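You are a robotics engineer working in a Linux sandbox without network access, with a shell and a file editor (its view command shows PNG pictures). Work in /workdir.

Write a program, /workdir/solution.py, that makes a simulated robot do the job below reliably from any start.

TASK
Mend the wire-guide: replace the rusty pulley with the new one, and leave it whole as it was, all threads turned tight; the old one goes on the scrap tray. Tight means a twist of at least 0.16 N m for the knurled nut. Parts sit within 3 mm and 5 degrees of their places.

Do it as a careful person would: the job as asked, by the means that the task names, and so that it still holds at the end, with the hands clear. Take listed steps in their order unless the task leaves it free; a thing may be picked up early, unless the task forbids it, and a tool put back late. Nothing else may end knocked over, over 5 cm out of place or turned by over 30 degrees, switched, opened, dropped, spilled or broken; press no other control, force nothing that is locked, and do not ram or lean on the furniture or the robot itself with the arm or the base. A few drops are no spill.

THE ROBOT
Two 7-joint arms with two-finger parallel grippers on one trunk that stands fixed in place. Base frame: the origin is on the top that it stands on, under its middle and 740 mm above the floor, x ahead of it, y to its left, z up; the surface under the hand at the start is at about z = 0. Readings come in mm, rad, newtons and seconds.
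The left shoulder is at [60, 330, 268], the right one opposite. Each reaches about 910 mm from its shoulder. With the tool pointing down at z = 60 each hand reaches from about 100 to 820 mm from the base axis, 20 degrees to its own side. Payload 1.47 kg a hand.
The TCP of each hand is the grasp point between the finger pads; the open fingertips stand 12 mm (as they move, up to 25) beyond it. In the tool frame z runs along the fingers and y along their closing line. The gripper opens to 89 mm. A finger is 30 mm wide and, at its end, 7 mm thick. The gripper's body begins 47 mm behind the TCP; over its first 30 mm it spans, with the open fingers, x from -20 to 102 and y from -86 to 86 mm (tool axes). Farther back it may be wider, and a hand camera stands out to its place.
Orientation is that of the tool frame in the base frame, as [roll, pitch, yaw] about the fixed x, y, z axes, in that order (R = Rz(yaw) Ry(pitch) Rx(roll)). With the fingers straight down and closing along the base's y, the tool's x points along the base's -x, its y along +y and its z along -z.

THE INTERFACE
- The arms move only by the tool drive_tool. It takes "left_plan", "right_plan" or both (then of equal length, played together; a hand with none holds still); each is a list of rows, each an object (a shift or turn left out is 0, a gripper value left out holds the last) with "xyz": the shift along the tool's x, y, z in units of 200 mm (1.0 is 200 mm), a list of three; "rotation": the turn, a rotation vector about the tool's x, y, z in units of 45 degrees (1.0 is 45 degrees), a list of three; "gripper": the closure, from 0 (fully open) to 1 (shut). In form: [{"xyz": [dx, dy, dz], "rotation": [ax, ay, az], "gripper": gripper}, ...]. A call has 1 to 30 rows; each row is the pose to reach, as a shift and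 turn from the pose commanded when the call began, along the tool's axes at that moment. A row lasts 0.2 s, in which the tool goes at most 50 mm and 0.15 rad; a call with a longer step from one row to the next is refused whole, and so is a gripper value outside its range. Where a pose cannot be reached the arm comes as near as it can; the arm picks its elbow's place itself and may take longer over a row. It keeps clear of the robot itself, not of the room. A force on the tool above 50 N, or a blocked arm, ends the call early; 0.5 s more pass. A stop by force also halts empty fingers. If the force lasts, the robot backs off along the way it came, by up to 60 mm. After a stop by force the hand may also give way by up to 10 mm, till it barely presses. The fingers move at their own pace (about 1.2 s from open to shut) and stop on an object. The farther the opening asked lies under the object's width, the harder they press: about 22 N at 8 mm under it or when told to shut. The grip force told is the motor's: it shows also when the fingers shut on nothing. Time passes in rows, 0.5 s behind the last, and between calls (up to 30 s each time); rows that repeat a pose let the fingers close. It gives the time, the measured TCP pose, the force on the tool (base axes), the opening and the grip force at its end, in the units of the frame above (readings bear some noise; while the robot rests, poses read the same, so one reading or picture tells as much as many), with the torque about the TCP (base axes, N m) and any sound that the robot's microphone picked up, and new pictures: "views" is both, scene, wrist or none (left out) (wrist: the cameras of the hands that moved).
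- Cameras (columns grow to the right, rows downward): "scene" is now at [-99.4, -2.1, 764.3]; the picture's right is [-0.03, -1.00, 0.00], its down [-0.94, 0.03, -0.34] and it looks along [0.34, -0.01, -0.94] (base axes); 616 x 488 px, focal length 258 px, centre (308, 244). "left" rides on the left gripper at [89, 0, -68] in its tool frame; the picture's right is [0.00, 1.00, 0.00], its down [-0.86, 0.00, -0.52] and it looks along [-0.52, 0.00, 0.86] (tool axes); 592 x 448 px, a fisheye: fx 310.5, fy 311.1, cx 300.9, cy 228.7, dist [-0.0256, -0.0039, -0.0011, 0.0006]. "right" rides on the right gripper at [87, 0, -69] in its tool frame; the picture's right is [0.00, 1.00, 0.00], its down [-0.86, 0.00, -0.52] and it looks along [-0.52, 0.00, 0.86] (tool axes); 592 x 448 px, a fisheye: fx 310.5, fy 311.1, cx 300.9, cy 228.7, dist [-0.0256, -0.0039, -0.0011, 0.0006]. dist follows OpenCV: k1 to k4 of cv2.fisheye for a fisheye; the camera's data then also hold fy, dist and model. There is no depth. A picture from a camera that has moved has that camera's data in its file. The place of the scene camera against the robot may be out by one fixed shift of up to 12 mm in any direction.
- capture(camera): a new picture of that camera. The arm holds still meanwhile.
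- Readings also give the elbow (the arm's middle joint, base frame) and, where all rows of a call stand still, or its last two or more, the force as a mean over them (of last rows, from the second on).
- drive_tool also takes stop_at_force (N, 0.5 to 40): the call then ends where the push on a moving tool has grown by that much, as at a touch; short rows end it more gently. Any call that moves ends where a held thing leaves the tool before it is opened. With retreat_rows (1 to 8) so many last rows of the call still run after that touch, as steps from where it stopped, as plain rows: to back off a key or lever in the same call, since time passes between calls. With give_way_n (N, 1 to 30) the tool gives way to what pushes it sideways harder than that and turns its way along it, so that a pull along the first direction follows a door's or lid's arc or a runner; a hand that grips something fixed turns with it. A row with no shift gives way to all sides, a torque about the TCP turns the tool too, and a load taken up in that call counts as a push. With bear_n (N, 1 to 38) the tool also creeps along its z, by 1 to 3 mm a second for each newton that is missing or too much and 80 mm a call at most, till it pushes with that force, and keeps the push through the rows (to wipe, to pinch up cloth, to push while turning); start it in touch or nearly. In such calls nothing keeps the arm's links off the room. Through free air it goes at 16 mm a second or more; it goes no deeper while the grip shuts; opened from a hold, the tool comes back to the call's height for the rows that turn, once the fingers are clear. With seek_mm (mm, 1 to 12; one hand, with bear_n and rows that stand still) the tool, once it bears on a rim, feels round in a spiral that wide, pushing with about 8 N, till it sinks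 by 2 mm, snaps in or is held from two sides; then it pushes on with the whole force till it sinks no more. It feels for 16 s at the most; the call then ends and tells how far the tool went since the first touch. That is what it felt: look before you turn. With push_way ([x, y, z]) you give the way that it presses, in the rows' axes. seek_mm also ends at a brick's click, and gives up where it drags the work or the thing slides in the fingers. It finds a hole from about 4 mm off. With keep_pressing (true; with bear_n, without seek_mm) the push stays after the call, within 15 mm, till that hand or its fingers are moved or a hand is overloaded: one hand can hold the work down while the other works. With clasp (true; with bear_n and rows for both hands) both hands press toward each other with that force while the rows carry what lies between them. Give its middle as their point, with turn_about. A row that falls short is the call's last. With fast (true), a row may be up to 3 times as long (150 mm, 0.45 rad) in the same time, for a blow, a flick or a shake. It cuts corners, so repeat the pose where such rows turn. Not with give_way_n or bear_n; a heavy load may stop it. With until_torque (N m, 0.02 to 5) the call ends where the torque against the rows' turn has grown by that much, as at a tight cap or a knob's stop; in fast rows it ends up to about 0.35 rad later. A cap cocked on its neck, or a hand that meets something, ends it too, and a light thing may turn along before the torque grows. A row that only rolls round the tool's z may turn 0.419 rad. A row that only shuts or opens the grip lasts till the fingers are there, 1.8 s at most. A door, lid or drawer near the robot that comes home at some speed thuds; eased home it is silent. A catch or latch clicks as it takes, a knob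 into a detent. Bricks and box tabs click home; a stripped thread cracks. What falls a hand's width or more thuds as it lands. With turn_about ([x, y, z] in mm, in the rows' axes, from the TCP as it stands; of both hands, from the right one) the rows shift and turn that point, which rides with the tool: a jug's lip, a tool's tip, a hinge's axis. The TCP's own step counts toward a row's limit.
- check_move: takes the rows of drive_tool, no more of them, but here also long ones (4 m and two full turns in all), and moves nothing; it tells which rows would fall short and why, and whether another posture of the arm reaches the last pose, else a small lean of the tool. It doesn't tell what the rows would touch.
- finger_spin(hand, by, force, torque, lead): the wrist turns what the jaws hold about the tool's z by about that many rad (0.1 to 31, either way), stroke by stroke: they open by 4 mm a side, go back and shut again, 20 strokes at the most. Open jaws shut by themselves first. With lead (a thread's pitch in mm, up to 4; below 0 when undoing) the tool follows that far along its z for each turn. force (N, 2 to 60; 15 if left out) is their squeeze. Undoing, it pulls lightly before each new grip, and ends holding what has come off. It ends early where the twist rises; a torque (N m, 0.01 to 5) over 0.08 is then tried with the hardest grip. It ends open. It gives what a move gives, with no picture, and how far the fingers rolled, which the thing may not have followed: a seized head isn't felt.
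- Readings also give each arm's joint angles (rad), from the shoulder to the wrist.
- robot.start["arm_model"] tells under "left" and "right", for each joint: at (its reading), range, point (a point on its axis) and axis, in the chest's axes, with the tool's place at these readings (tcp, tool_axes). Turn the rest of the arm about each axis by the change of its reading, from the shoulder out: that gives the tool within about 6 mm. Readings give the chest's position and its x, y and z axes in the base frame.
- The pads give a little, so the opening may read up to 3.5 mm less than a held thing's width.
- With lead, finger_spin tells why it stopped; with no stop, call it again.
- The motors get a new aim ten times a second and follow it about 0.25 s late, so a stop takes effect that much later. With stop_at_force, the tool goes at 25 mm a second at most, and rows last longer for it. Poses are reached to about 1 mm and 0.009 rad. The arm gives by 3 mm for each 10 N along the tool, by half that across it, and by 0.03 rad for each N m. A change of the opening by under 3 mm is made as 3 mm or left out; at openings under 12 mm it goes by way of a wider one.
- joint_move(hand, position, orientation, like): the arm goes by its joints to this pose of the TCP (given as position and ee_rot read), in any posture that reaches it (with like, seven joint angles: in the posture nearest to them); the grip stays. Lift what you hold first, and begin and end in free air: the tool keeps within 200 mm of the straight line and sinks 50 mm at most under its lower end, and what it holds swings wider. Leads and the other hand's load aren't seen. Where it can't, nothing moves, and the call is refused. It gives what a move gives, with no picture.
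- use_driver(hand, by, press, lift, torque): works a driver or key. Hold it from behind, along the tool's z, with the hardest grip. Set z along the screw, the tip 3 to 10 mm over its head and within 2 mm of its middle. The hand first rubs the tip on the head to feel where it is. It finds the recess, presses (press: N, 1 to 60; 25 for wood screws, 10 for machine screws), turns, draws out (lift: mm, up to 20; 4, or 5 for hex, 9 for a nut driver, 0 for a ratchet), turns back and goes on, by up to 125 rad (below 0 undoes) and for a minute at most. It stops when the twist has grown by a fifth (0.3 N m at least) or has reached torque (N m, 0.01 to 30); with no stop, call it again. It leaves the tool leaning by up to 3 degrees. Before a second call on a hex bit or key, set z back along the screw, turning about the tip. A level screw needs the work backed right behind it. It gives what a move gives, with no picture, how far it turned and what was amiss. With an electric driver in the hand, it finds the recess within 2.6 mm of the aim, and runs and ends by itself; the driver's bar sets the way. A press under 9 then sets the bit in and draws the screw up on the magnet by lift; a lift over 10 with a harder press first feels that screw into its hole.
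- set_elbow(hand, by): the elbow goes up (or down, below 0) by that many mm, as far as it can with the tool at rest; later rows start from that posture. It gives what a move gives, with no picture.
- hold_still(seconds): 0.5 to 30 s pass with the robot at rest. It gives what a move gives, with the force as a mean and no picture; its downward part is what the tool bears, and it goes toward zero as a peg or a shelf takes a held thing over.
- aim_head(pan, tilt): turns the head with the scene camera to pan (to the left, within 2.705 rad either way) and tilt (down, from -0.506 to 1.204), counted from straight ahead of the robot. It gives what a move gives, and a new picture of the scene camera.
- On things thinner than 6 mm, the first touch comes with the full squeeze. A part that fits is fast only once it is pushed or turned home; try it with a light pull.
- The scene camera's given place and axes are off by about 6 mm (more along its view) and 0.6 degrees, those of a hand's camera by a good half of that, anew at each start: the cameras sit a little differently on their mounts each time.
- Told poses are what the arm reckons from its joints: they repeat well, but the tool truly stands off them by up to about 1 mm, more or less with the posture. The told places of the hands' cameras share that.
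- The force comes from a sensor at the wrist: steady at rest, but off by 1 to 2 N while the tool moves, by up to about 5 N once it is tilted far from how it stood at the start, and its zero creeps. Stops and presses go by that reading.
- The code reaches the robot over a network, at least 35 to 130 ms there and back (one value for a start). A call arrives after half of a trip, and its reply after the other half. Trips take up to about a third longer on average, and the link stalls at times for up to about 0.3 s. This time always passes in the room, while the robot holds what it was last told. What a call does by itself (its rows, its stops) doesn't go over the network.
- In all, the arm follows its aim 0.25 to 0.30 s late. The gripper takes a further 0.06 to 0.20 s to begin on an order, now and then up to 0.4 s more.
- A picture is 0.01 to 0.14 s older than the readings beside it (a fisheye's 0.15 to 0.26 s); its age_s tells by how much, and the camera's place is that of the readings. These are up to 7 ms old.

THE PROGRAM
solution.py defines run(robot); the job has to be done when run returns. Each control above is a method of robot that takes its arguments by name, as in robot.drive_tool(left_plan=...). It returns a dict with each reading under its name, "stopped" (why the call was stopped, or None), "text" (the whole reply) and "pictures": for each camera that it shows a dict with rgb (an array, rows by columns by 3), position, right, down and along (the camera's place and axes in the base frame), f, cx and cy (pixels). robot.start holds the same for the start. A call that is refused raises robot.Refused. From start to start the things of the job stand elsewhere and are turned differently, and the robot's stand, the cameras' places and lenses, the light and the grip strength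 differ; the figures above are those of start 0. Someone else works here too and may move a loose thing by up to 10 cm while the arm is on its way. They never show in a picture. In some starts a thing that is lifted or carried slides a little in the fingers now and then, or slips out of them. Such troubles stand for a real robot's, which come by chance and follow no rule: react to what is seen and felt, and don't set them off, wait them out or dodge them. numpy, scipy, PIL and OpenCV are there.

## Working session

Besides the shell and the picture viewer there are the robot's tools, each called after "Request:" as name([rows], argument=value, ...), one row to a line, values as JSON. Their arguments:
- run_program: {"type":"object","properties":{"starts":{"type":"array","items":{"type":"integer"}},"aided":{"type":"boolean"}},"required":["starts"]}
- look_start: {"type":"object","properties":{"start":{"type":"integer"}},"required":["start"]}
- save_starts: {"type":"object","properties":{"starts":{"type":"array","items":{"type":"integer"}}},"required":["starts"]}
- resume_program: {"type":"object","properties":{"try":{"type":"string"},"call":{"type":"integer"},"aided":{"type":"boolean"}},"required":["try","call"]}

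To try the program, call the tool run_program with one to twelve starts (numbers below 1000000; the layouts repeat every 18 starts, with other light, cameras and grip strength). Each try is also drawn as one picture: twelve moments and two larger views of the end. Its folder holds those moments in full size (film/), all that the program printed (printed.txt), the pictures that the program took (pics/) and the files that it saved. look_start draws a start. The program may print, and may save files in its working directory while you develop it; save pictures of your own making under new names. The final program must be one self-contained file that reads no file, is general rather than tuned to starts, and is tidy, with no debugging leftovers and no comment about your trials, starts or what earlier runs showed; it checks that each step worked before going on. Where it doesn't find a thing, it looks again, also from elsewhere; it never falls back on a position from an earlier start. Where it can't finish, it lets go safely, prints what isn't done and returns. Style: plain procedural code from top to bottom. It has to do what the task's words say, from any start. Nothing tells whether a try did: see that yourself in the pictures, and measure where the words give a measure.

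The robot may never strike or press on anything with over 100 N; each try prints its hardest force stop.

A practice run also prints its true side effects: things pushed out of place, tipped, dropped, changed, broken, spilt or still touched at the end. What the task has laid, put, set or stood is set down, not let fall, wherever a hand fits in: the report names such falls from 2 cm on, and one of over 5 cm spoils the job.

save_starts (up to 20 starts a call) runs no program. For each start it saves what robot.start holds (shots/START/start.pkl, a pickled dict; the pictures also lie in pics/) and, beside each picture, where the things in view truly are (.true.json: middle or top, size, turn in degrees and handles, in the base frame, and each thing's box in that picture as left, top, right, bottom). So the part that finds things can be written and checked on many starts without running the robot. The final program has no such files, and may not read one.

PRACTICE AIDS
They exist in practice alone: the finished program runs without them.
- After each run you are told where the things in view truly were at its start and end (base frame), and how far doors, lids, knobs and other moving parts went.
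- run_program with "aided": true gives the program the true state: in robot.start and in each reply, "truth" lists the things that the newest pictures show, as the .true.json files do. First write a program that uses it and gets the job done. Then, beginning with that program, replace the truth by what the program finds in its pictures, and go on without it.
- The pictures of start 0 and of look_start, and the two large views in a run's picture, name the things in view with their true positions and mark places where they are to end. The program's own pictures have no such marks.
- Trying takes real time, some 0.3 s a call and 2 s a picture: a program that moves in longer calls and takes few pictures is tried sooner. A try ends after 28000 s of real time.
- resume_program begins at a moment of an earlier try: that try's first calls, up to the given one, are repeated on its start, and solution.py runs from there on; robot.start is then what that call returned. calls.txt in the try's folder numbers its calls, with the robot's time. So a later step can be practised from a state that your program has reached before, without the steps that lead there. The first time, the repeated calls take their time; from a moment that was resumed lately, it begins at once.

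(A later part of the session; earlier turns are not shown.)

Request:
run_program(starts=[0,1,2,3,4,6,9,12,14,15,16,17], aided=true)

```text
start 0: the program ran to its end; ended at 39 s after 22 calls; force stops 0; side effects: none; picture: runs/011_start0/film.png
truly, at the start (base frame, mm): new pulley middle [74.0, 225.0, 7.0], turned 178.0 degrees; pulley bridge middle [170.0, 44.0, 77.0], turned -90.0 degrees; knurled nut middle [170.0, 70.0, 92.0], turned -90.0 degrees; rusty pulley middle [170.0, 70.0, 65.0], turned -90.0 degrees; scrap tray middle [203.0, -198.0, 14.0], turned -145.0 degrees; leaflet middle [474.0, 82.0, 133.0], turned -86.0 degrees; guide wheel carton middle [545.0, 500.0, 25.0], turned -82.0 degrees
truly, at the end (base frame, mm): new pulley middle [74.0, 225.0, 7.0], turned 178.0 degrees; pulley bridge middle [170.0, 44.0, 77.0], turned -90.0 degrees; knurled nut middle [170.0, 70.0, 92.0], turned -90.0 degrees; rusty pulley middle [170.0, 70.0, 65.0], turned -90.0 degrees; scrap tray middle [203.0, -198.0, 14.0], turned -145.0 degrees; leaflet middle [474.0, 82.0, 133.0], turned -86.0 degrees
   1.0 [367.2, 281.9, 390.0] [3.141, 0.0, 3.141] F [0.2, 0.1, -0.1] [-0.03, 0.01, 0.0] w 88.8 0.0 
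   2.0 [385.8, -63.9, 390.0] [3.142, 0.0, 3.141] F [0.3, 0.6, -0.1] [-0.1, 0.04, -0.01] w 88.8 0.1 
like [-1.397 -0.597  0.     2.192  0.     1.286 -0.   ]
   6.0 [122.3, 684.8, 389.8] [3.138, -0.259, 1.398] F [0.0, 0.1, 0.1] [-0.01, 0.0, 0.0] w 88.8 0.0 
like [-1.396 -0.597  0.     2.192  0.     1.286  0.   ]
   9.6 [121.9, -684.6, 389.6] [3.14, -0.258, -1.396] F [0.3, 0.4, 0.0] [-0.05, 0.06, -0.01] w 88.8 0.1 
like [-0.088 -0.597  0.     2.192  0.     1.286 -0.   ]
   13.1 [418.5, 361.2, 390.2] [-3.142, -0.259, 0.089] F [-0.2, 0.4, -0.1] [-0.06, -0.03, -0.02] w 88.8 0.1 
like [ 0.959 -0.597  0.     2.192  0.     1.286 -0.   ]
   15.2 [266.4, 34.9, 389.5] [3.14, -0.26, -0.961] F [0.0, 0.0, -0.3] [-0.01, 0.01, 0.0] w 88.8 0.1 
like [-1.397 -0.597  0.     2.192  0.     1.286 -0.   ]
   18.6 [122.3, 684.7, 390.1] [3.142, -0.257, 1.396] F [0.1, 0.6, 0.7] [-0.07, 0.0, 0.0] w 88.8 0.0 
like [-0.087 -0.597  0.     2.192  0.     1.286  0.   ]
   21.0 [418.9, -360.6, 389.8] [-3.141, -0.263, -0.089] F [0.3, 0.5, 0.1] [-0.07, 0.04, -0.01] w 88.8 0.0 
like [ 0.96  -0.597  0.     2.192  0.     1.286  0.   ]
   23.2 [266.1, -34.6, 389.7] [3.138, -0.262, 0.958] F [0.7, 0.3, 0.5] [-0.06, 0.11, 0.0] w 88.8 0.0 
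like [-1.396 -0.597  0.     2.192  0.     1.286  0.   ]
   26.7 [121.8, -684.7, 390.3] [-3.14, -0.262, -1.4] F [0.5, 0.7, 0.3] [-0.09, 0.06, -0.02] w 88.8 0.1 
like [ 1.302 -0.194  0.     1.784  0.     1.552 -0.   ]
   30.4 [169.3, 69.6, 389.8] [3.137, 0.002, 1.304] F [0.5, 0.2, -0.1] [-0.02, 0.08, 0.01] w 88.8 0.0 
   32.0 [170.2, 70.9, 220.6] [-3.138, 0.0, 1.3] F [0.5, 0.6, 0.2] [-0.08, 0.08, 0.01] w 88.8 0.0 
   33.2 [169.9, 69.7, 139.5] [-3.138, 0.0, 1.3] F [0.0, 0.1, 0.3] [-0.02, 0.0, 0.0] w 88.8 0.0 
   35.3 [169.7, 70.7, 139.9] [3.14, -0.004, 0.506] F [0.3, 0.3, -0.1] [-0.04, 0.04, 0.0] w 88.8 0.1 
   38.5 [169.8, 69.9, 140.2] [3.14, -0.003, 2.1] F [-0.1, 0.2, -0.3] [-0.02, -0.02, -0.01] w 88.8 0.0

start 1: the program ran to its end; ended at 39 s after 22 calls; force stops 0; side effects: none; picture: runs/011_start1/film.png
truly, at the start (base frame, mm): new pulley middle [459.0, -135.0, 7.0], turned -164.0 degrees; pulley bridge middle [380.0, 6.0, 77.0], turned 90.0 degrees; knurled nut middle [380.0, -20.0, 92.0], turned 90.0 degrees; rusty pulley middle [380.0, -20.0, 65.0], turned 90.0 degrees; scrap tray middle [399.0, 328.0, 14.0], turned -130.0 degrees; leaflet middle [203.0, -9.0, 133.0], turned 93.0 degrees
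truly, at the end (base frame, mm): new pulley middle [459.0, -135.0, 7.0], turned -164.0 degrees; pulley bridge middle [380.0, 6.0, 77.0], turned 90.0 degrees; knurled nut middle [380.0, -20.0, 92.0], turned 90.0 degrees; rusty pulley middle [380.0, -20.0, 65.0], turned 90.0 degrees; scrap tray middle [399.0, 328.0, 14.0], turned -130.0 degrees; leaflet middle [203.0, -9.0, 133.0], turned 93.0 degrees
   0.8 [351.8, 172.1, 389.5] [-3.141, 0.0, 3.14] F [0.0, 0.0, -0.1] [0.01, 0.01, -0.01] w 88.8 0.0 
   1.9 [368.0, -133.1, 390.2] [3.142, 0.0, 3.14] F [-0.2, -0.1, -0.3] [0.02, -0.03, 0.0] w 88.8 0.2 
like [-1.396 -0.596  0.     2.192  0.     1.286 -0.   ]
   5.5 [122.2, 684.6, 389.7] [-3.141, -0.26, 1.4] F [-0.6, 0.0, -0.3] [0.02, -0.08, -0.03] w 88.8 0.1 
like [-1.396 -0.597  0.     2.192  0.     1.286 -0.   ]
   9.1 [122.1, -684.7, 389.9] [-3.141, -0.26, -1.398] F [0.0, 0.1, 0.1] [-0.01, 0.01, 0.0] w 88.8 0.1 
like [-0.087 -0.596  0.     2.192  0.     1.286 -0.   ]
   12.8 [418.9, 360.9, 389.5] [-3.14, -0.258, 0.091] F [-0.3, 0.4, 0.1] [-0.07, -0.04, -0.02] w 88.8 0.1 
like [ 0.96  -0.596  0.     2.192  0.     1.286 -0.   ]
   15.0 [266.1, 34.5, 390.3] [3.138, -0.262, -0.96] F [0.3, 0.3, 0.0] [-0.05, 0.05, -0.02] w 88.8 0.0 
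like [-1.396 -0.596  0.     2.192  0.     1.286 -0.   ]
   18.6 [122.3, 684.4, 390.0] [3.14, -0.256, 1.396] F [-0.5, -0.2, -0.2] [0.03, -0.06, -0.02] w 88.8 0.0 
like [-0.087 -0.597  0.     2.192  0.     1.286 -0.   ]
   21.3 [418.6, -360.8, 389.5] [-3.142, -0.258, -0.086] F [-0.2, -0.2, 0.1] [0.03, -0.03, 0.01] w 88.8 0.2 
like [ 0.96  -0.597  0.     2.192  0.     1.286 -0.   ]
   23.5 [266.2, -35.1, 390.1] [3.142, -0.262, 0.96] F [-0.1, 0.1, -0.6] [0.0, -0.03, -0.01] w 88.8 0.1 
like [-1.396 -0.597  0.     2.192  0.     1.286 -0.   ]
   27.1 [122.3, -684.6, 390.4] [3.138, -0.26, -1.398] F [-0.4, 0.1, 0.0] [-0.02, -0.05, 0.01] w 88.8 0.1 
like [ 0.77  -0.09   0.     1.677  0.     1.555 -0.   ]
   30.5 [379.7, -19.7, 390.0] [3.136, 0.002, 0.772] F [-0.5, 0.2, -0.2] [-0.03, -0.08, 0.0] w 88.8 0.0 
   32.1 [379.8, -19.0, 220.4] [-3.14, -0.004, 0.77] F [0.0, 0.3, 0.1] [-0.04, 0.0, 0.0] w 88.8 0.0 
   33.4 [379.4, -20.4, 139.3] [-3.14, 0.002, 0.77] F [0.2, 0.0, 0.5] [0.0, 0.03, 0.01] w 88.8 0.1 
   35.4 [380.7, -19.5, 140.4] [-3.138, 0.0, -0.037] F [-0.2, -0.1, -0.1] [0.02, -0.02, 0.0] w 88.8 0.0 
   38.7 [379.7, -20.3, 140.0] [-3.14, 0.0, 1.576] F [-0.3, -0.2, 0.4] [0.04, -0.06, -0.01] w 88.8 0.1

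start 2: the program ran to its end; ended at 38 s after 22 calls; force stops 0; side effects: none; picture: runs/011_start2/film.png
truly, at the start (base frame, mm): new pulley middle [197.0, 252.0, 7.0], turned 9.0 degrees; pulley bridge middle [120.0, 44.0, 77.0], turned -90.0 degrees; knurled nut middle [120.0, 70.0, 92.0], turned -90.0 degrees; rusty pulley middle [120.0, 70.0, 65.0], turned -90.0 degrees; scrap tray middle [177.0, -170.0, 14.0], turned 121.0 degrees; leaflet middle [407.0, 115.0, 133.0], turned -99.0 degrees; guide wheel carton middle [495.0, 500.0, 25.0], turned -82.0 degrees; leaflet middle [701.0, -330.0, 133.0], turned 90.0 degrees
truly, at the end (base frame, mm): new pulley middle [197.0, 252.0, 7.0], turned 9.0 degrees; pulley bridge middle [120.0, 44.0, 77.0], turned -90.0 degrees; knurled nut middle [120.0, 70.0, 92.0], turned -90.0 degrees; rusty pulley middle [120.0, 70.0, 65.0], turned -90.0 degrees; scrap tray middle [177.0, -170.0, 14.0], turned 121.0 degrees; leaflet middle [407.0, 115.0, 133.0], turned -99.0 degrees
   0.8 [328.8, 325.6, 390.3] [-3.142, 0.0, -3.141] F [0.0, 0.2, 0.4] [-0.03, 0.0, 0.0] w 88.8 0.0 
   1.6 [506.0, -81.2, 390.2] [3.141, 0.0, -3.141] F [0.1, 0.1, -0.4] [-0.01, 0.01, 0.0] w 88.8 0.0 
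like [-1.396 -0.596  0.     2.192  0.     1.286  0.   ]
   5.2 [122.6, 684.9, 389.6] [3.138, -0.256, 1.4] F [0.0, 0.0, -0.4] [0.01, 0.01, 0.01] w 88.8 0.0 
like [-1.396 -0.597  0.     2.192  0.     1.286 -0.   ]
   9.0 [122.2, -684.2, 389.4] [3.141, -0.262, -1.4] F [0.2, 0.2, -0.1] [-0.02, 0.03, -0.01] w 88.8 0.1 
like [-0.087 -0.596  0.     2.192  0.     1.286  0.   ]
   12.7 [418.4, 360.9, 390.0] [3.14, -0.258, 0.085] F [-0.1, -0.2, 0.1] [0.02, -0.01, 0.01] w 88.8 0.0 
like [ 0.96  -0.596  0.     2.192  0.     1.286  0.   ]
   14.8 [265.7, 34.9, 389.7] [-3.142, -0.26, -0.96] F [0.1, 0.0, 0.2] [0.0, 0.02, 0.0] w 88.8 0.1 
like [-1.396 -0.596  0.     2.192  0.     1.286  0.   ]
   18.4 [121.6, 684.7, 390.1] [3.14, -0.258, 1.4] F [0.1, 0.0, -0.2] [0.0, 0.01, 0.0] w 88.8 0.0 
like [-0.087 -0.597  0.     2.192  0.     1.286 -0.   ]
   20.8 [418.2, -360.7, 390.0] [3.139, -0.258, -0.089] F [-0.1, 0.1, -0.1] [-0.01, -0.02, 0.0] w 88.8 0.0 
like [ 0.96  -0.597  0.     2.192  0.     1.286 -0.   ]
   22.7 [266.2, -35.4, 389.7] [3.138, -0.26, 0.958] F [0.1, -0.4, 0.1] [0.04, 0.01, 0.01] w 88.8 0.0 
like [-1.396 -0.597  0.     2.192  0.     1.286 -0.   ]
   26.1 [121.8, -684.5, 389.9] [-3.14, -0.263, -1.398] F [-0.2, 0.0, -0.4] [0.0, -0.02, 0.01] w 88.8 0.0 
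like [ 1.422 -0.229  0.     1.817 -0.     1.553 -0.   ]
   29.9 [119.4, 70.3, 390.1] [3.14, 0.0, 1.426] F [-0.2, -0.2, -0.4] [0.03, -0.02, 0.0] w 88.8 0.0 
   31.5 [120.6, 69.7, 219.9] [3.14, 0.0, 1.422] F [-0.1, -0.2, 0.6] [0.03, -0.02, 0.0] w 88.8 0.1 
   32.5 [119.1, 70.0, 139.9] [3.14, 0.002, 1.422] F [-0.4, 0.0, -0.2] [-0.01, -0.09, 0.0] w 88.8 0.1 
   34.5 [120.4, 69.9, 139.4] [-3.136, 0.002, 0.616] F [-0.2, 0.0, -0.3] [0.0, -0.03, 0.0] w 88.8 0.1 
   37.7 [119.4, 70.4, 140.7] [-3.138, -0.002, 2.227] F [-0.4, 0.0, 0.1] [-0.01, -0.06, 0.0] w 88.8 0.0

start 3: the program crashed; ended at 27 s after 18 calls; force stops 0; side effects: none; picture: runs/011_start3/film.png
truly, at the start (base frame, mm): new pulley middle [59.0, 136.0, 7.0], turned -135.0 degrees; pulley bridge middle [170.0, 144.0, 77.0], turned -90.0 degrees; knurled nut middle [170.0, 170.0, 92.0], turned -90.0 degrees; rusty pulley middle [170.0, 170.0, 65.0], turned -90.0 degrees; scrap tray middle [301.0, -88.0, 14.0], turned -49.0 degrees; leaflet middle [376.0, 244.0, 133.0], turned -88.0 degrees; guide wheel carton middle [545.0, 600.0, 25.0], turned -82.0 degrees
truly, at the end (base frame, mm): new pulley middle [59.0, 136.0, 7.0], turned -135.0 degrees; pulley bridge middle [170.0, 144.0, 77.0], turned -90.0 degrees; knurled nut middle [170.0, 170.0, 92.0], turned -90.0 degrees; rusty pulley middle [170.0, 170.0, 65.0], turned -90.0 degrees; scrap tray middle [301.0, -88.0, 14.0], turned -49.0 degrees; die pillar middle [230.0, -695.0, 56.0], turned -90.0 degrees; die pillar middle [230.0, -733.0, 56.0], turned -90.0 degrees; cross piercing punch middle [230.0, -773.0, 30.0], turned -90.0 degrees; round piercing punch middle [230.0, -815.0, 30.0], turned -90.0 degrees; bronze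 stripper middle [30.0, -810.0, 5.0], turned -90.0 degrees
   0.8 [379.0, 402.3, 389.8] [-3.142, 0.002, -3.14] F [0.1, -0.1, 0.1] [0.02, 0.02, 0.01] w 88.8 0.1 
   1.8 [390.7, 31.0, 389.6] [-3.142, 0.0, 3.14] F [0.1, 0.2, -0.3] [-0.03, 0.02, 0.0] w 88.8 0.1 
like [-1.396 -0.597  0.     2.192 -0.     1.286  0.   ]
   5.7 [122.2, 684.7, 389.8] [3.141, -0.259, 1.393] F [0.0, -0.2, 0.1] [0.02, 0.0, 0.0] w 88.8 0.0 
like [-1.396 -0.596  0.     2.192  0.     1.286 -0.   ]
   9.1 [122.4, -684.1, 390.1] [-3.14, -0.255, -1.398] F [-0.3, 0.2, -0.1] [-0.04, -0.04, 0.0] w 88.8 0.0 
like [-0.087 -0.597  0.     2.192 -0.     1.286  0.   ]
   12.7 [418.7, 360.9, 389.7] [3.14, -0.263, 0.089] F [-0.2, 0.1, 0.1] [-0.01, -0.02, 0.0] w 88.8 0.1 
like [ 0.96  -0.597  0.     2.192 -0.     1.286  0.   ]
   14.8 [266.3, 34.4, 390.0] [-3.138, -0.262, -0.964] F [0.1, 0.0, 0.2] [0.01, 0.02, 0.0] w 88.8 0.1 
like [-1.396 -0.597  0.     2.192 -0.     1.286  0.   ]
   18.4 [121.9, 685.0, 389.7] [3.141, -0.256, 1.395] F [0.2, -0.1, 0.1] [0.01, 0.04, 0.01] w 88.8 0.1 
like [-0.087 -0.596  0.     2.192  0.     1.286 -0.   ]
   20.7 [419.0, -360.8, 390.4] [-3.14, -0.264, -0.087] F [0.2, -0.5, 0.1] [0.08, 0.01, 0.02] w 88.8 0.0 
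like [ 0.96  -0.596  0.     2.192  0.     1.286 -0.   ]
   22.9 [266.2, -34.6, 389.5] [3.138, -0.262, 0.96] F [0.1, 0.0, 0.1] [-0.01, 0.01, 0.0] w 88.8 0.0 
like [-1.396 -0.596  0.     2.192  0.     1.286 -0.   ]
   26.5 [122.3, -684.6, 390.0] [-3.14, -0.26, -1.4] F [0.1, 0.0, 0.1] [0.01, 0.02, -0.01] w 88.8 0.1 
like [ 1.354  0.15   0.     1.393 -0.     1.599 -0.   ]
Traceback (most recent call last):
  File "solution.py", line 129, in run
    jmove(robot, h, [c[0], c[1], 390], down(a))
    ~~~~~^^^^^^^^^^^^^^^^^^^^^^^^^^^^^^^^^^^^^^
  File "solution.py", line 68, in jmove
    r = S['r'] = robot.joint_move(hand=hand, position=list(map(float, p)), orientation=list(Rot.from_matrix(R).as_euler('xyz')), like=list(q))
                 ~~~~~~~~~~~~~~~~^^^^^^^^^^^^^^^^^^^^^^^^^^^^^^^^^^^^^^^^^^^^^^^^^^^^^^^^^^^^^^^^^^^^^^^^^^^^^^^^^^^^^^^^^^^^^^^^^^^^^^^^^^^^^
Refused: it found no way there; nothing moved

start 4: the program ran to its end; ended at 40 s after 22 calls; force stops 0; side effects: none; picture: runs/011_start4/film.png
truly, at the start (base frame, mm): pulley spacer middle [170.0, -30.0, 52.0], turned -90.0 degrees; new pulley middle [91.0, 210.0, 7.0], turned -124.0 degrees; pulley bridge middle [170.0, -56.0, 77.0], turned -90.0 degrees; knurled nut middle [170.0, -30.0, 92.0], turned -90.0 degrees; rusty pulley middle [170.0, -30.0, 65.0], turned -90.0 degrees; scrap tray middle [268.0, -331.0, 14.0], turned 11.0 degrees; leaflet middle [418.0, 15.0, 133.0], turned -94.0 degrees; clamp strap middle [420.0, -470.0, 6.0], turned -93.0 degrees; leaflet middle [751.0, -430.0, 133.0], turned 90.0 degrees
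truly, at the end (base frame, mm): new pulley middle [91.0, 210.0, 7.0], turned -124.0 degrees; pulley bridge middle [170.0, -56.0, 77.0], turned -90.0 degrees; knurled nut middle [170.0, -30.0, 92.0], turned -90.0 degrees; rusty pulley middle [170.0, -30.0, 65.0], turned -90.0 degrees; scrap tray middle [268.0, -331.0, 14.0], turned 11.0 degrees; leaflet middle [418.0, 15.0, 133.0], turned -94.0 degrees
   1.4 [501.0, 11.9, 390.8] [-3.14, 0.002, 3.14] F [-0.2, -0.3, 0.1] [0.05, -0.03, -0.01] w 88.7 0.0 
   2.4 [435.1, -379.9, 390.1] [3.141, 0.0, 3.138] F [-0.1, -0.1, -0.1] [0.02, 0.0, 0.01] w 88.7 0.2 
like [-1.396 -0.597  0.     2.192 -0.     1.286  0.   ]
   6.2 [121.7, 684.1, 389.7] [-3.141, -0.262, 1.398] F [-0.5, -0.2, 0.3] [0.01, -0.07, 0.0] w 88.7 0.1 
like [-1.396 -0.597  0.     2.192 -0.     1.286  0.   ]
   10.1 [122.3, -684.5, 390.2] [3.138, -0.262, -1.398] F [-0.2, -1.4, 0.8] [0.24, -0.04, -0.01] w 88.7 0.0 
like [-0.087 -0.597  0.     2.192 -0.     1.286  0.   ]
   13.7 [418.3, 360.9, 389.9] [-3.141, -0.256, 0.085] F [-0.4, 0.0, 0.3] [0.0, -0.06, 0.0] w 88.7 0.0 
like [ 0.96  -0.597  0.     2.192 -0.     1.286  0.   ]
   15.9 [266.0, 34.9, 390.5] [3.14, -0.26, -0.96] F [-0.1, -0.1, 0.0] [0.02, -0.02, 0.0] w 88.7 0.1 
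like [-1.396 -0.597  0.     2.192 -0.     1.286  0.   ]
   19.6 [122.3, 684.7, 389.3] [-3.141, -0.258, 1.398] F [-0.4, -0.1, 0.1] [0.01, -0.06, -0.01] w 88.7 0.0 
like [-0.087 -0.597  0.     2.192 -0.     1.286  0.   ]
   22.2 [419.0, -361.4, 389.8] [-3.141, -0.264, -0.088] F [0.7, 0.5, 0.8] [-0.05, 0.12, -0.02] w 88.7 0.2 
like [ 0.96  -0.597  0.     2.192 -0.     1.286  0.   ]
   24.3 [265.8, -34.6, 390.0] [-3.14, -0.26, 0.96] F [0.6, 1.4, -0.2] [-0.19, 0.1, 0.0] w 88.7 0.0 
like [-1.396 -0.597  0.     2.192 -0.     1.286  0.   ]
   28.1 [122.3, -684.6, 389.8] [3.14, -0.258, -1.399] F [0.2, -1.1, 0.7] [0.2, 0.02, -0.01] w 88.7 0.0 
like [ 1.219 -0.508  0.     2.05  -0.     1.599  0.   ]
   31.8 [169.6, -29.7, 389.6] [-3.141, 0.002, 1.222] F [0.3, -0.4, 0.3] [0.05, 0.03, 0.0] w 88.7 0.1 
   33.4 [170.5, -30.5, 220.7] [-3.139, 0.002, 1.22] F [-0.2, -0.2, 0.1] [0.03, -0.04, 0.01] w 88.7 0.0 
   34.7 [170.4, -29.0, 139.8] [3.138, -0.003, 1.22] F [-0.2, 0.0, 0.6] [0.01, -0.04, 0.0] w 88.7 0.0 
   36.7 [169.5, -30.1, 139.5] [-3.142, 0.0, 0.415] F [-0.1, -0.2, 0.4] [0.03, -0.02, 0.01] w 88.7 0.0 
   40.0 [170.4, -30.7, 140.7] [3.14, 0.0, 2.019] F [-0.1, 0.1, 0.3] [0.0, -0.01, 0.0] w 88.7 0.0

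start 6: the program ran to its end; ended at 39 s after 22 calls; force stops 0; side effects: none; picture: runs/011_start6/film.png
truly, at the start (base frame, mm): new pulley middle [224.0, 117.0, 7.0], turned 76.0 degrees; pulley bridge middle [170.0, 44.0, 77.0], turned -90.0 degrees; knurled nut middle [170.0, 70.0, 92.0], turned -90.0 degrees; rusty pulley middle [170.0, 70.0, 65.0], turned -90.0 degrees; scrap tray middle [50.0, -144.0, 14.0], turned 85.0 degrees; leaflet middle [475.0, 116.0, 133.0], turned -85.0 degrees
truly, at the end (base frame, mm): new pulley middle [224.0, 117.0, 7.0], turned 76.0 degrees; pulley bridge middle [170.0, 44.0, 77.0], turned -90.0 degrees; knurled nut middle [170.0, 70.0, 92.0], turned -90.0 degrees; rusty pulley middle [170.0, 70.0, 65.0], turned -90.0 degrees; scrap tray middle [50.0, -144.0, 14.0], turned 85.0 degrees; leaflet middle [475.0, 116.0, 133.0], turned -85.0 degrees
   0.8 [339.3, 195.1, 389.9] [-3.142, 0.002, 3.142] F [0.3, -0.1, 0.0] [0.02, 0.05, 0.0] w 88.8 0.1 
   1.8 [388.2, -44.4, 389.8] [-3.14, -0.002, 3.141] F [0.4, -0.1, 0.1] [0.03, 0.05, 0.0] w 88.8 0.1 
like [-1.396e+00 -5.970e-01  0.000e+00  2.192e+00 -0.000e+00  1.286e+00
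  1.000e-03]
   5.3 [122.5, 684.7, 389.5] [-3.14, -0.264, 1.396] F [0.3, 0.0, -0.4] [-0.01, 0.05, 0.02] w 88.8 0.0 
like [-1.396 -0.597  0.     2.192 -0.     1.286  0.   ]
   8.9 [122.2, -684.8, 389.4] [-3.14, -0.26, -1.396] F [0.1, 0.1, 0.1] [0.01, 0.01, 0.0] w 88.8 0.1 
like [-8.700e-02 -5.970e-01  0.000e+00  2.192e+00 -0.000e+00  1.286e+00
  1.000e-03]
   12.6 [418.9, 361.0, 390.1] [-3.14, -0.255, 0.086] F [0.2, -0.4, -0.6] [0.06, 0.0, 0.02] w 88.8 0.1 
like [ 9.600e-01 -5.970e-01  0.000e+00  2.192e+00 -0.000e+00  1.286e+00
  1.000e-03]
   14.5 [265.3, 34.5, 389.9] [-3.138, -0.265, -0.958] F [-0.3, -0.7, -0.1] [0.13, -0.06, 0.02] w 88.8 0.1 
like [-1.396e+00 -5.970e-01  0.000e+00  2.192e+00 -0.000e+00  1.286e+00
  1.000e-03]
   18.1 [122.1, 684.5, 390.2] [3.14, -0.262, 1.398] F [0.5, 0.4, -0.3] [-0.07, 0.07, 0.02] w 88.8 0.0 
like [-0.087 -0.597  0.     2.192 -0.     1.286  0.   ]
   21.1 [418.6, -362.2, 389.7] [3.14, -0.262, -0.086] F [-0.1, -0.2, 0.2] [0.04, 0.0, 0.01] w 88.8 0.0 
like [ 0.96  -0.597  0.     2.192 -0.     1.286  0.   ]
   23.2 [265.9, -35.9, 389.7] [3.138, -0.262, 0.958] F [-0.1, -0.2, 0.2] [0.02, -0.01, 0.0] w 88.8 0.1 
like [-1.396 -0.597  0.     2.192 -0.     1.286  0.   ]
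   27.3 [122.7, -684.9, 390.2] [-3.138, -0.258, -1.398] F [-0.1, -0.1, 0.1] [0.03, -0.02, 0.01] w 88.8 0.0 
like [ 1.302 -0.194  0.     1.784 -0.     1.552  0.   ]
   31.0 [170.2, 70.7, 390.1] [3.14, -0.004, 1.307] F [0.5, 0.1, -0.5] [-0.01, 0.08, 0.0] w 88.8 0.1 
   32.7 [169.6, 68.5, 219.7] [3.141, 0.005, 1.295] F [0.0, 0.1, 0.3] [-0.01, 0.0, 0.0] w 88.8 0.1 
   33.7 [170.3, 70.0, 139.8] [3.142, 0.002, 1.304] F [-0.1, 0.0, 0.3] [0.01, -0.02, 0.0] w 88.8 0.0 
   35.7 [169.6, 70.4, 140.3] [-3.137, -0.005, 0.503] F [0.1, -0.3, 0.2] [0.04, 0.01, 0.01] w 88.8 0.0 
   38.9 [170.2, 70.1, 139.8] [-3.14, 0.002, 2.105] F [0.0, -0.1, 0.3] [0.01, 0.0, 0.0] w 88.8 0.0

start 9: the program crashed; ended at 28 s after 18 calls; force stops 0; side effects: none; picture: runs/011_start9/film.png
truly, at the start (base frame, mm): new pulley middle [99.0, 128.0, 7.0], turned 11.0 degrees; pulley bridge middle [170.0, 144.0, 77.0], turned -90.0 degrees; knurled nut middle [170.0, 170.0, 92.0], turned -90.0 degrees; rusty pulley middle [170.0, 170.0, 65.0], turned -90.0 degrees; scrap tray middle [136.0, -108.0, 14.0], turned 32.0 degrees; leaflet middle [458.0, 64.0, 133.0], turned -93.0 degrees; guide wheel carton middle [545.0, 600.0, 25.0], turned -82.0 degrees; clamp strap middle [420.0, -270.0, 6.0], turned -93.0 degrees
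truly, at the end (base frame, mm): new pulley middle [99.0, 128.0, 7.0], turned 11.0 degrees; pulley bridge middle [170.0, 144.0, 77.0], turned -90.0 degrees; knurled nut middle [170.0, 170.0, 92.0], turned -90.0 degrees; rusty pulley middle [170.0, 170.0, 65.0], turned -90.0 degrees; scrap tray middle [136.0, -108.0, 14.0], turned 32.0 degrees; die pillar middle [230.0, -695.0, 56.0], turned -90.0 degrees; die pillar middle [230.0, -733.0, 56.0], turned -90.0 degrees; cross piercing punch middle [230.0, -773.0, 30.0], turned -90.0 degrees; round piercing punch middle [230.0, -815.0, 30.0], turned -90.0 degrees; bronze stripper middle [30.0, -810.0, 5.0], turned -90.0 degrees
   0.8 [421.1, 480.6, 390.7] [-3.14, 0.0, -3.14] F [-0.3, 0.1, 0.2] [-0.02, -0.04, -0.01] w 88.8 0.1 
   1.9 [388.5, 47.3, 389.3] [3.142, 0.0, -3.141] F [0.0, -0.4, 0.1] [0.06, 0.0, 0.0] w 88.8 0.0 
like [-1.396 -0.596  0.     2.192  0.     1.286  0.   ]
   5.7 [122.3, 684.8, 390.0] [3.14, -0.255, 1.4] F [-0.3, -0.2, 0.5] [0.01, -0.05, -0.01] w 88.8 0.1 
like [-1.396 -0.597  0.     2.192 -0.     1.286  0.   ]
   9.9 [122.1, -684.3, 390.1] [3.141, -0.26, -1.396] F [0.0, 0.3, 0.1] [-0.04, 0.0, -0.01] w 88.8 0.2 
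like [-0.087 -0.596  0.     2.192  0.     1.286  0.   ]
   13.7 [419.0, 360.5, 389.7] [3.14, -0.258, 0.087] F [0.3, 0.4, 0.6] [-0.07, 0.07, -0.02] w 88.8 0.1 
like [ 0.96  -0.596  0.     2.192  0.     1.286  0.   ]
   16.0 [266.2, 35.2, 390.3] [-3.141, -0.26, -0.956] F [0.4, 0.6, 0.0] [-0.09, 0.06, -0.03] w 88.8 0.1 
like [-1.396 -0.596  0.     2.192  0.     1.286  0.   ]
   19.7 [122.2, 684.9, 390.0] [3.14, -0.26, 1.398] F [-0.4, -0.5, 0.2] [0.06, -0.05, -0.01] w 88.8 0.1 
like [-0.087 -0.597  0.     2.192 -0.     1.286  0.   ]
   22.3 [418.8, -360.9, 390.0] [3.14, -0.258, -0.084] F [-0.3, 0.3, 0.6] [-0.05, -0.03, -0.02] w 88.8 0.0 
like [ 0.96  -0.597  0.     2.192 -0.     1.286  0.   ]
   24.5 [266.0, -34.9, 389.9] [3.141, -0.262, 0.963] F [0.1, 0.0, 0.4] [0.0, 0.03, 0.01] w 88.8 0.0 
like [-1.396 -0.597  0.     2.192 -0.     1.286  0.   ]
   28.2 [122.7, -684.7, 390.1] [-3.138, -0.26, -1.398] F [0.2, 0.6, 0.6] [-0.05, 0.03, -0.01] w 88.8 0.0 
like [ 1.354  0.15   0.     1.394 -0.     1.598  0.   ]
Traceback (most recent call last):
  File "solution.py", line 129, in run
    jmove(robot, h, [c[0], c[1], 390], down(a))
    ~~~~~^^^^^^^^^^^^^^^^^^^^^^^^^^^^^^^^^^^^^^
  File "solution.py", line 68, in jmove
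    r = S['r'] = robot.joint_move(hand=hand, position=list(map(float, p)), orientation=list(Rot.from_matrix(R).as_euler('xyz')), like=list(q))
                 ~~~~~~~~~~~~~~~~^^^^^^^^^^^^^^^^^^^^^^^^^^^^^^^^^^^^^^^^^^^^^^^^^^^^^^^^^^^^^^^^^^^^^^^^^^^^^^^^^^^^^^^^^^^^^^^^^^^^^^^^^^^^^
Refused: it found no way there; nothing moved

start 12: the program crashed; ended at 28 s after 18 calls; force stops 0; side effects: none; picture: runs/011_start12/film.png
truly, at the start (base frame, mm): new pulley middle [162.0, 360.0, 7.0], turned -85.0 degrees; pulley bridge middle [170.0, 144.0, 77.0], turned -90.0 degrees; knurled nut middle [170.0, 170.0, 92.0], turned -90.0 degrees; rusty pulley middle [170.0, 170.0, 65.0], turned -90.0 degrees; scrap tray middle [158.0, -142.0, 14.0], turned 21.0 degrees; leaflet middle [468.0, 165.0, 133.0], turned -93.0 degrees; guide wheel carton middle [545.0, 600.0, 25.0], turned -82.0 degrees; clamp strap middle [420.0, -270.0, 6.0], turned -93.0 degrees
truly, at the end (base frame, mm): new pulley middle [162.0, 360.0, 7.0], turned -85.0 degrees; pulley bridge middle [170.0, 144.0, 77.0], turned -90.0 degrees; knurled nut middle [170.0, 170.0, 92.0], turned -90.0 degrees; rusty pulley middle [170.0, 170.0, 65.0], turned -90.0 degrees; scrap tray middle [158.0, -142.0, 14.0], turned 21.0 degrees; die pillar middle [230.0, -695.0, 56.0], turned -90.0 degrees; die pillar middle [230.0, -733.0, 56.0], turned -90.0 degrees; cross piercing punch middle [230.0, -773.0, 30.0], turned -90.0 degrees; round piercing punch middle [230.0, -815.0, 30.0], turned -90.0 degrees; bronze stripper middle [30.0, -810.0, 5.0], turned -90.0 degrees
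   1.2 [410.3, 427.4, 390.4] [3.141, 0.0, -3.141] F [0.1, 0.2, 0.3] [-0.03, 0.0, 0.0] w 88.7 0.1 
   2.5 [388.8, 32.8, 389.9] [3.141, -0.002, -3.14] F [-0.2, -0.4, 0.0] [0.06, -0.04, -0.01] w 88.7 0.0 
like [-1.396 -0.596  0.     2.192  0.     1.286  0.   ]
   6.4 [122.4, 684.5, 389.9] [3.14, -0.264, 1.402] F [-0.2, -0.3, 0.6] [0.01, -0.03, -0.01] w 88.7 0.1 
like [-1.396 -0.596  0.     2.192 -0.     1.286  0.   ]
   9.8 [122.4, -684.2, 390.1] [-3.14, -0.26, -1.4] F [0.3, 0.0, 0.4] [0.02, 0.02, -0.01] w 88.7 0.1 
like [-0.087 -0.596  0.     2.192  0.     1.286  0.   ]
   13.6 [418.7, 361.3, 389.4] [-3.14, -0.257, 0.089] F [-0.2, 0.0, 0.1] [0.0, -0.02, 0.0] w 88.7 0.1 
like [ 0.96  -0.596  0.     2.192  0.     1.286  0.   ]
   15.8 [265.9, 34.6, 390.0] [3.14, -0.26, -0.96] F [-0.5, 0.4, 0.3] [-0.04, -0.07, 0.01] w 88.7 0.0 
like [-1.396 -0.596  0.     2.192  0.     1.286  0.   ]
   19.4 [121.8, 684.5, 389.6] [3.14, -0.264, 1.398] F [-0.4, 0.2, 0.4] [-0.05, -0.06, -0.02] w 88.7 0.0 
like [-0.087 -0.596  0.     2.192 -0.     1.286  0.   ]
   21.9 [418.4, -361.4, 389.8] [-3.14, -0.262, -0.085] F [-0.1, -0.2, -0.1] [0.02, -0.03, 0.01] w 88.7 0.1 
like [ 0.96  -0.596  0.     2.192 -0.     1.286  0.   ]
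   24.0 [265.9, -34.6, 389.9] [-3.14, -0.26, 0.96] F [-0.2, 0.1, -0.1] [0.0, -0.02, -0.01] w 88.7 0.1 
like [-1.396 -0.596  0.     2.192 -0.     1.286  0.   ]
   27.4 [121.7, -684.5, 389.9] [-3.135, -0.258, -1.4] F [0.0, 0.0, 0.2] [0.02, -0.01, 0.0] w 88.7 0.1 
like [ 1.354  0.15   0.     1.393 -0.     1.598  0.   ]
Traceback (most recent call last):
  File "solution.py", line 129, in run
    jmove(robot, h, [c[0], c[1], 390], down(a))
    ~~~~~^^^^^^^^^^^^^^^^^^^^^^^^^^^^^^^^^^^^^^
  File "solution.py", line 68, in jmove
    r = S['r'] = robot.joint_move(hand=hand, position=list(map(float, p)), orientation=list(Rot.from_matrix(R).as_euler('xyz')), like=list(q))
                 ~~~~~~~~~~~~~~~~^^^^^^^^^^^^^^^^^^^^^^^^^^^^^^^^^^^^^^^^^^^^^^^^^^^^^^^^^^^^^^^^^^^^^^^^^^^^^^^^^^^^^^^^^^^^^^^^^^^^^^^^^^^^^
Refused: it found no way there; nothing moved

start 14: the program crashed; ended at 28 s after 18 calls; force stops 0; side effects: none; picture: runs/011_start14/film.png
truly, at the start (base frame, mm): new pulley middle [83.0, 69.0, 7.0], turned 48.0 degrees; pulley bridge middle [170.0, -156.0, 77.0], turned -90.0 degrees; knurled nut middle [170.0, -130.0, 92.0], turned -90.0 degrees; rusty pulley middle [170.0, -130.0, 65.0], turned -90.0 degrees; scrap tray middle [119.0, -497.0, 14.0], turned 11.0 degrees; leaflet middle [459.0, -216.0, 133.0], turned -94.0 degrees; clamp strap middle [420.0, -570.0, 6.0], turned -93.0 degrees
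truly, at the end (base frame, mm): new pulley middle [83.0, 69.0, 7.0], turned 48.0 degrees; pulley bridge middle [170.0, -156.0, 77.0], turned -90.0 degrees; knurled nut middle [170.0, -130.0, 92.0], turned -90.0 degrees; rusty pulley middle [170.0, -130.0, 65.0], turned -90.0 degrees; scrap tray middle [119.0, -497.0, 14.0], turned 11.0 degrees
   1.0 [386.8, -60.3, 389.8] [-3.141, 0.0, -3.14] F [0.2, 0.0, -0.4] [0.0, 0.03, 0.01] w 88.8 0.1 
   1.9 [324.5, -395.5, 389.9] [-3.14, 0.0, -3.142] F [0.0, 0.3, 0.0] [-0.05, -0.01, 0.0] w 88.8 0.0 
like [-1.396 -0.597  0.     2.192  0.     1.286 -0.   ]
   5.4 [122.3, 684.5, 390.2] [-3.138, -0.258, 1.398] F [0.3, 0.1, -0.5] [-0.01, 0.07, 0.01] w 88.8 0.0 
like [-1.396 -0.596  0.     2.192 -0.     1.286  0.   ]
   9.1 [122.4, -684.5, 390.2] [3.142, -0.258, -1.396] F [0.0, 0.2, 0.0] [-0.04, 0.0, 0.0] w 88.8 0.1 
like [-0.087 -0.597  0.     2.192  0.     1.286 -0.   ]
   13.3 [419.1, 360.5, 390.2] [3.14, -0.259, 0.087] F [0.4, -0.2, -0.3] [0.0, 0.04, 0.0] w 88.8 0.2 
like [ 0.96  -0.597  0.     2.192  0.     1.286 -0.   ]
   15.6 [265.4, 34.8, 389.8] [3.139, -0.262, -0.956] F [0.1, -0.4, 0.3] [0.07, 0.01, 0.02] w 88.8 0.0 
like [-1.396 -0.597  0.     2.192  0.     1.286 -0.   ]
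   19.3 [121.9, 684.4, 389.6] [3.138, -0.26, 1.4] F [0.5, 0.1, -0.6] [-0.02, 0.08, 0.01] w 88.8 0.1 
like [-0.087 -0.596  0.     2.192 -0.     1.286  0.   ]
   21.9 [418.7, -360.5, 389.4] [-3.142, -0.258, -0.091] F [-0.3, -0.1, 0.1] [0.01, -0.04, 0.01] w 88.8 0.0 
like [ 0.96  -0.596  0.     2.192 -0.     1.286  0.   ]
   24.1 [266.3, -35.3, 390.0] [-3.141, -0.26, 0.955] F [-0.3, 0.0, 0.0] [0.0, -0.05, -0.01] w 88.8 0.1 
like [-1.396 -0.596  0.     2.192 -0.     1.286  0.   ]
   27.9 [122.5, -684.7, 390.0] [3.138, -0.264, -1.398] F [0.1, 0.1, -0.3] [-0.03, 0.01, -0.01] w 88.8 0.0 
like [ 1.336  0.005  0.     1.57   0.     1.567 -0.   ]
Traceback (most recent call last):
  File "solution.py", line 129, in run
    jmove(robot, h, [c[0], c[1], 390], down(a))
    ~~~~~^^^^^^^^^^^^^^^^^^^^^^^^^^^^^^^^^^^^^^
  File "solution.py", line 68, in jmove
    r = S['r'] = robot.joint_move(hand=hand, position=list(map(float, p)), orientation=list(Rot.from_matrix(R).as_euler('xyz')), like=list(q))
                 ~~~~~~~~~~~~~~~~^^^^^^^^^^^^^^^^^^^^^^^^^^^^^^^^^^^^^^^^^^^^^^^^^^^^^^^^^^^^^^^^^^^^^^^^^^^^^^^^^^^^^^^^^^^^^^^^^^^^^^^^^^^^^
Refused: it found no way there; nothing moved

start 15: the program ran to its end; ended at 39 s after 22 calls; force stops 0; side effects: none; picture: runs/011_start15/film.png
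truly, at the start (base frame, mm): new pulley middle [92.0, 49.0, 7.0], turned 70.0 degrees; pulley bridge middle [170.0, 44.0, 77.0], turned -90.0 degrees; knurled nut middle [170.0, 70.0, 92.0], turned -90.0 degrees; rusty pulley middle [170.0, 70.0, 65.0], turned -90.0 degrees; scrap tray middle [69.0, -159.0, 14.0], turned -163.0 degrees; leaflet middle [382.0, 69.0, 133.0], turned -103.0 degrees; guide wheel carton middle [545.0, 500.0, 25.0], turned -82.0 degrees
truly, at the end (base frame, mm): new pulley middle [92.0, 49.0, 7.0], turned 70.0 degrees; pulley bridge middle [170.0, 44.0, 77.0], turned -90.0 degrees; knurled nut middle [170.0, 70.0, 92.0], turned -90.0 degrees; rusty pulley middle [170.0, 70.0, 65.0], turned -90.0 degrees; scrap tray middle [69.0, -159.0, 14.0], turned -163.0 degrees; leaflet middle [382.0, 69.0, 133.0], turned -103.0 degrees
   1.4 [412.4, 209.4, 390.8] [3.141, 0.002, 3.141] F [-0.5, -0.1, 0.0] [0.02, -0.07, -0.01] w 88.8 0.0 
   2.2 [383.2, -80.7, 389.5] [-3.141, 0.0, -3.142] F [0.1, 0.0, 0.1] [0.0, 0.02, 0.0] w 88.8 0.0 
like [-1.396 -0.597  0.     2.192  0.     1.286  0.   ]
   6.2 [121.9, 684.7, 390.1] [-3.14, -0.258, 1.396] F [-0.1, 0.7, -0.2] [-0.09, -0.02, -0.02] w 88.8 0.1 
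like [-1.396 -0.596  0.     2.192 -0.     1.286  0.   ]
   9.7 [122.5, -684.3, 389.8] [-3.14, -0.257, -1.398] F [0.2, 0.5, -0.7] [-0.08, 0.03, -0.02] w 88.8 0.0 
like [-0.087 -0.597  0.     2.192  0.     1.286  0.   ]
   13.4 [418.8, 361.0, 390.1] [-3.138, -0.257, 0.087] F [0.2, 0.3, 0.3] [-0.05, 0.05, -0.01] w 88.8 0.0 
like [ 0.96  -0.597  0.     2.192  0.     1.286  0.   ]
   15.7 [265.9, 34.7, 389.7] [-3.141, -0.262, -0.956] F [0.8, -0.6, 0.3] [0.1, 0.12, -0.01] w 88.8 0.1 
like [-1.396 -0.597  0.     2.192  0.     1.286  0.   ]
   19.3 [121.9, 684.7, 389.6] [3.141, -0.257, 1.394] F [-0.3, 0.4, 0.0] [-0.06, -0.05, -0.02] w 88.8 0.1 
like [-0.087 -0.596  0.     2.192 -0.     1.286  0.   ]
   21.8 [418.8, -360.7, 390.0] [3.141, -0.262, -0.089] F [-0.1, 0.0, 0.2] [0.01, 0.0, -0.01] w 88.8 0.0 
like [ 0.96  -0.596  0.     2.192 -0.     1.286  0.   ]
   23.8 [266.1, -34.9, 390.1] [3.138, -0.265, 0.962] F [0.0, -0.2, 0.5] [0.02, 0.01, 0.0] w 88.8 0.1 
like [-1.396 -0.596  0.     2.192 -0.     1.286  0.   ]
   27.3 [122.3, -684.8, 389.5] [-3.14, -0.261, -1.396] F [0.2, 0.3, -0.7] [-0.07, 0.02, -0.01] w 88.8 0.1 
like [ 1.303 -0.194  0.     1.783 -0.     1.552  0.   ]
   31.0 [169.4, 70.5, 390.0] [-3.141, 0.0, 1.302] F [0.2, -0.1, -0.2] [0.02, 0.03, -0.01] w 88.8 0.1 
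   32.7 [170.4, 69.7, 219.4] [-3.14, 0.0, 1.3] F [0.2, -0.1, 0.1] [0.0, 0.03, 0.0] w 88.8 0.0 
   33.7 [170.9, 70.2, 141.2] [-3.14, 0.002, 1.3] F [0.2, 0.2, 0.6] [-0.03, 0.02, 0.0] w 88.8 0.1 
   35.7 [169.3, 70.0, 139.3] [-3.14, 0.0, 0.504] F [0.1, 0.1, 0.0] [-0.02, 0.01, 0.0] w 88.8 0.0 
   38.9 [170.3, 69.7, 139.9] [3.135, 0.002, 2.108] F [0.0, 0.0, 0.1] [0.0, 0.0, -0.01] w 88.8 0.0

start 16: the program ran to its end; ended at 39 s after 22 calls; force stops 0; side effects: none; picture: runs/011_start16/film.png
truly, at the start (base frame, mm): new pulley middle [-3.0, 221.0, 7.0], turned 5.0 degrees; pulley bridge middle [170.0, 44.0, 77.0], turned -90.0 degrees; knurled nut middle [170.0, 70.0, 92.0], turned -90.0 degrees; rusty pulley middle [170.0, 70.0, 65.0], turned -90.0 degrees; scrap tray middle [151.0, -183.0, 14.0], turned -46.0 degrees; leaflet middle [490.0, -14.0, 133.0], turned -88.0 degrees; guide wheel carton middle [545.0, 500.0, 25.0], turned -82.0 degrees
truly, at the end (base frame, mm): new pulley middle [-3.0, 221.0, 7.0], turned 5.0 degrees; pulley bridge middle [170.0, 44.0, 77.0], turned -90.0 degrees; knurled nut middle [170.0, 70.0, 92.0], turned -90.0 degrees; rusty pulley middle [170.0, 70.0, 65.0], turned -90.0 degrees; scrap tray middle [151.0, -183.0, 14.0], turned -46.0 degrees; leaflet middle [490.0, -14.0, 133.0], turned -88.0 degrees
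   0.8 [433.7, 414.9, 389.6] [3.142, 0.0, -3.14] F [0.2, -0.1, -0.1] [0.02, 0.04, 0.0] w 88.9 0.1 
   2.0 [390.2, -29.1, 389.5] [-3.141, 0.002, 3.141] F [-0.1, 0.1, -0.1] [-0.02, -0.01, 0.0] w 88.9 0.2 
like [-1.396 -0.597  0.     2.192  0.     1.286 -0.   ]
   5.8 [121.9, 684.4, 390.4] [-3.138, -0.263, 1.395] F [0.3, -0.3, -0.1] [0.05, 0.04, 0.01] w 88.9 0.0 
like [-1.396 -0.597  0.     2.192 -0.     1.286  0.   ]
   9.5 [122.1, -684.4, 390.2] [-3.138, -0.265, -1.398] F [0.0, 0.1, 0.8] [0.0, 0.02, -0.01] w 88.9 0.1 
like [-0.087 -0.597  0.     2.192  0.     1.286 -0.   ]
   13.2 [419.1, 360.5, 389.7] [-3.14, -0.258, 0.092] F [-0.1, -0.2, -0.1] [0.03, -0.01, 0.02] w 88.9 0.0 
like [ 0.96  -0.597  0.     2.192  0.     1.286 -0.   ]
   15.2 [266.0, 34.5, 389.5] [3.14, -0.26, -0.958] F [0.0, -0.1, -0.2] [0.01, 0.0, 0.0] w 88.9 0.2 
like [-1.396 -0.597  0.     2.192  0.     1.286 -0.   ]
   18.8 [122.3, 684.7, 390.0] [-3.141, -0.257, 1.398] F [0.2, -0.3, 0.3] [0.03, 0.02, 0.01] w 88.9 0.0 
like [-0.087 -0.597  0.     2.192 -0.     1.286  0.   ]
   21.3 [418.6, -360.9, 389.7] [3.14, -0.258, -0.087] F [-0.1, 0.4, -0.6] [-0.08, -0.02, -0.03] w 88.9 0.1 
like [ 0.96  -0.597  0.     2.192 -0.     1.286  0.   ]
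   23.5 [266.4, -34.4, 390.4] [-3.14, -0.26, 0.958] F [0.2, 0.3, -0.8] [-0.04, 0.01, -0.01] w 88.9 0.0 
like [-1.396 -0.597  0.     2.192 -0.     1.286  0.   ]
   27.1 [121.8, -684.5, 390.1] [-3.14, -0.261, -1.396] F [-0.6, 0.1, 0.7] [0.02, -0.07, 0.02] w 88.9 0.1 
like [ 1.303 -0.194  0.     1.783  0.     1.552  0.   ]
   31.0 [169.3, 70.4, 390.0] [-3.138, -0.002, 1.305] F [0.1, 0.1, 0.4] [-0.03, 0.02, -0.01] w 88.9 0.0 
   32.6 [171.4, 69.0, 220.3] [3.138, 0.002, 1.304] F [0.2, 0.2, 0.1] [-0.03, 0.02, -0.01] w 88.9 0.1 
   33.8 [170.2, 69.9, 139.3] [3.14, 0.0, 1.297] F [-0.1, 0.3, 0.0] [-0.04, -0.02, 0.0] w 88.9 0.1 
   35.9 [169.2, 70.3, 139.9] [3.142, -0.002, 0.503] F [0.1, 0.1, 0.1] [-0.01, 0.02, 0.0] w 88.9 0.1 
   39.1 [170.0, 70.2, 140.3] [-3.141, 0.002, 2.105] F [-0.2, 0.0, 0.0] [0.0, -0.03, -0.01] w 88.9 0.1

start 17: the program ran to its end; ended at 38 s after 22 calls; force stops 0; side effects: none; picture: runs/011_start17/film.png
truly, at the start (base frame, mm): new pulley middle [90.0, 210.0, 7.0], turned 129.0 degrees; pulley bridge middle [170.0, -56.0, 77.0], turned -90.0 degrees; knurled nut middle [170.0, -30.0, 92.0], turned -90.0 degrees; rusty pulley middle [170.0, -30.0, 65.0], turned -90.0 degrees; scrap tray middle [223.0, -367.0, 14.0], turned -27.0 degrees; leaflet middle [394.0, -31.0, 133.0], turned -75.0 degrees; clamp strap middle [420.0, -470.0, 6.0], turned -93.0 degrees
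truly, at the end (base frame, mm): new pulley middle [90.0, 210.0, 7.0], turned 129.0 degrees; pulley bridge middle [170.0, -56.0, 77.0], turned -90.0 degrees; knurled nut middle [170.0, -30.0, 92.0], turned -90.0 degrees; rusty pulley middle [170.0, -30.0, 65.0], turned -90.0 degrees; scrap tray middle [223.0, -367.0, 14.0], turned -27.0 degrees; leaflet middle [394.0, -31.0, 133.0], turned -75.0 degrees
   1.0 [389.1, 41.4, 389.5] [-3.14, 0.0, -3.138] F [0.1, -0.1, -0.4] [0.01, 0.02, 0.0] w 88.8 0.1 
   1.8 [347.6, -305.3, 389.7] [-3.141, 0.0, -3.142] F [0.0, 0.1, -0.3] [-0.01, 0.01, 0.0] w 88.8 0.1 
like [-1.396 -0.597  0.     2.192  0.     1.286  0.   ]
   5.4 [122.0, 684.6, 389.4] [-3.142, -0.262, 1.396] F [0.4, -0.1, 0.0] [0.01, 0.06, 0.02] w 88.8 0.0 
like [-1.396 -0.596  0.     2.192 -0.     1.286  0.   ]
   9.0 [122.5, -685.0, 389.3] [-3.141, -0.257, -1.401] F [-0.5, 0.2, -0.4] [-0.03, -0.06, 0.01] w 88.8 0.1 
like [-0.087 -0.597  0.     2.192  0.     1.286  0.   ]
   12.7 [418.6, 361.2, 390.4] [-3.142, -0.262, 0.089] F [0.4, -0.1, 0.1] [0.0, 0.07, 0.01] w 88.8 0.1 
like [ 0.96  -0.597  0.     2.192  0.     1.286  0.   ]
   14.9 [266.1, 34.5, 389.5] [3.14, -0.26, -0.958] F [0.1, 0.0, 0.0] [-0.01, 0.01, 0.0] w 88.8 0.1 
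like [-1.396 -0.597  0.     2.192  0.     1.286  0.   ]
   18.6 [121.9, 684.4, 390.0] [3.138, -0.257, 1.396] F [0.2, -0.1, -0.2] [0.02, 0.03, 0.01] w 88.8 0.2 
like [-0.087 -0.596  0.     2.192 -0.     1.286  0.   ]
   20.9 [418.9, -361.1, 389.4] [-3.142, -0.258, -0.086] F [0.2, 0.0, -0.4] [0.0, 0.01, 0.0] w 88.8 0.1 
like [ 0.96  -0.596  0.     2.192 -0.     1.286  0.   ]
   23.1 [265.9, -34.5, 389.8] [3.139, -0.262, 0.956] F [0.5, 0.0, 0.2] [0.0, 0.09, 0.01] w 88.8 0.1 
like [-1.396 -0.596  0.     2.192 -0.     1.286  0.   ]
   26.6 [122.1, -684.9, 389.7] [-3.14, -0.262, -1.396] F [-0.2, 0.2, -0.1] [-0.02, -0.01, 0.01] w 88.8 0.0 
like [ 1.219 -0.508  0.     2.05  -0.     1.599  0.   ]
   30.2 [169.6, -29.8, 390.0] [3.136, -0.002, 1.223] F [0.1, 0.1, -0.3] [-0.01, 0.03, 0.0] w 88.8 0.0 
   31.9 [169.4, -30.5, 220.1] [-3.133, 0.002, 1.222] F [0.1, 0.2, 0.1] [-0.03, 0.02, 0.01] w 88.8 0.1 
   33.1 [170.3, -29.6, 140.0] [3.142, 0.002, 1.213] F [0.2, 0.2, 0.0] [-0.04, 0.05, -0.01] w 88.8 0.0 
   35.1 [169.9, -30.0, 139.5] [3.142, -0.002, 0.417] F [-0.1, 0.0, 0.2] [0.02, -0.01, -0.01] w 88.8 0.1 
   38.3 [169.9, -29.9, 140.5] [3.14, -0.002, 2.025] F [-0.1, 0.2, -0.1] [-0.04, -0.01, 0.0] w 88.8 0.1
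```

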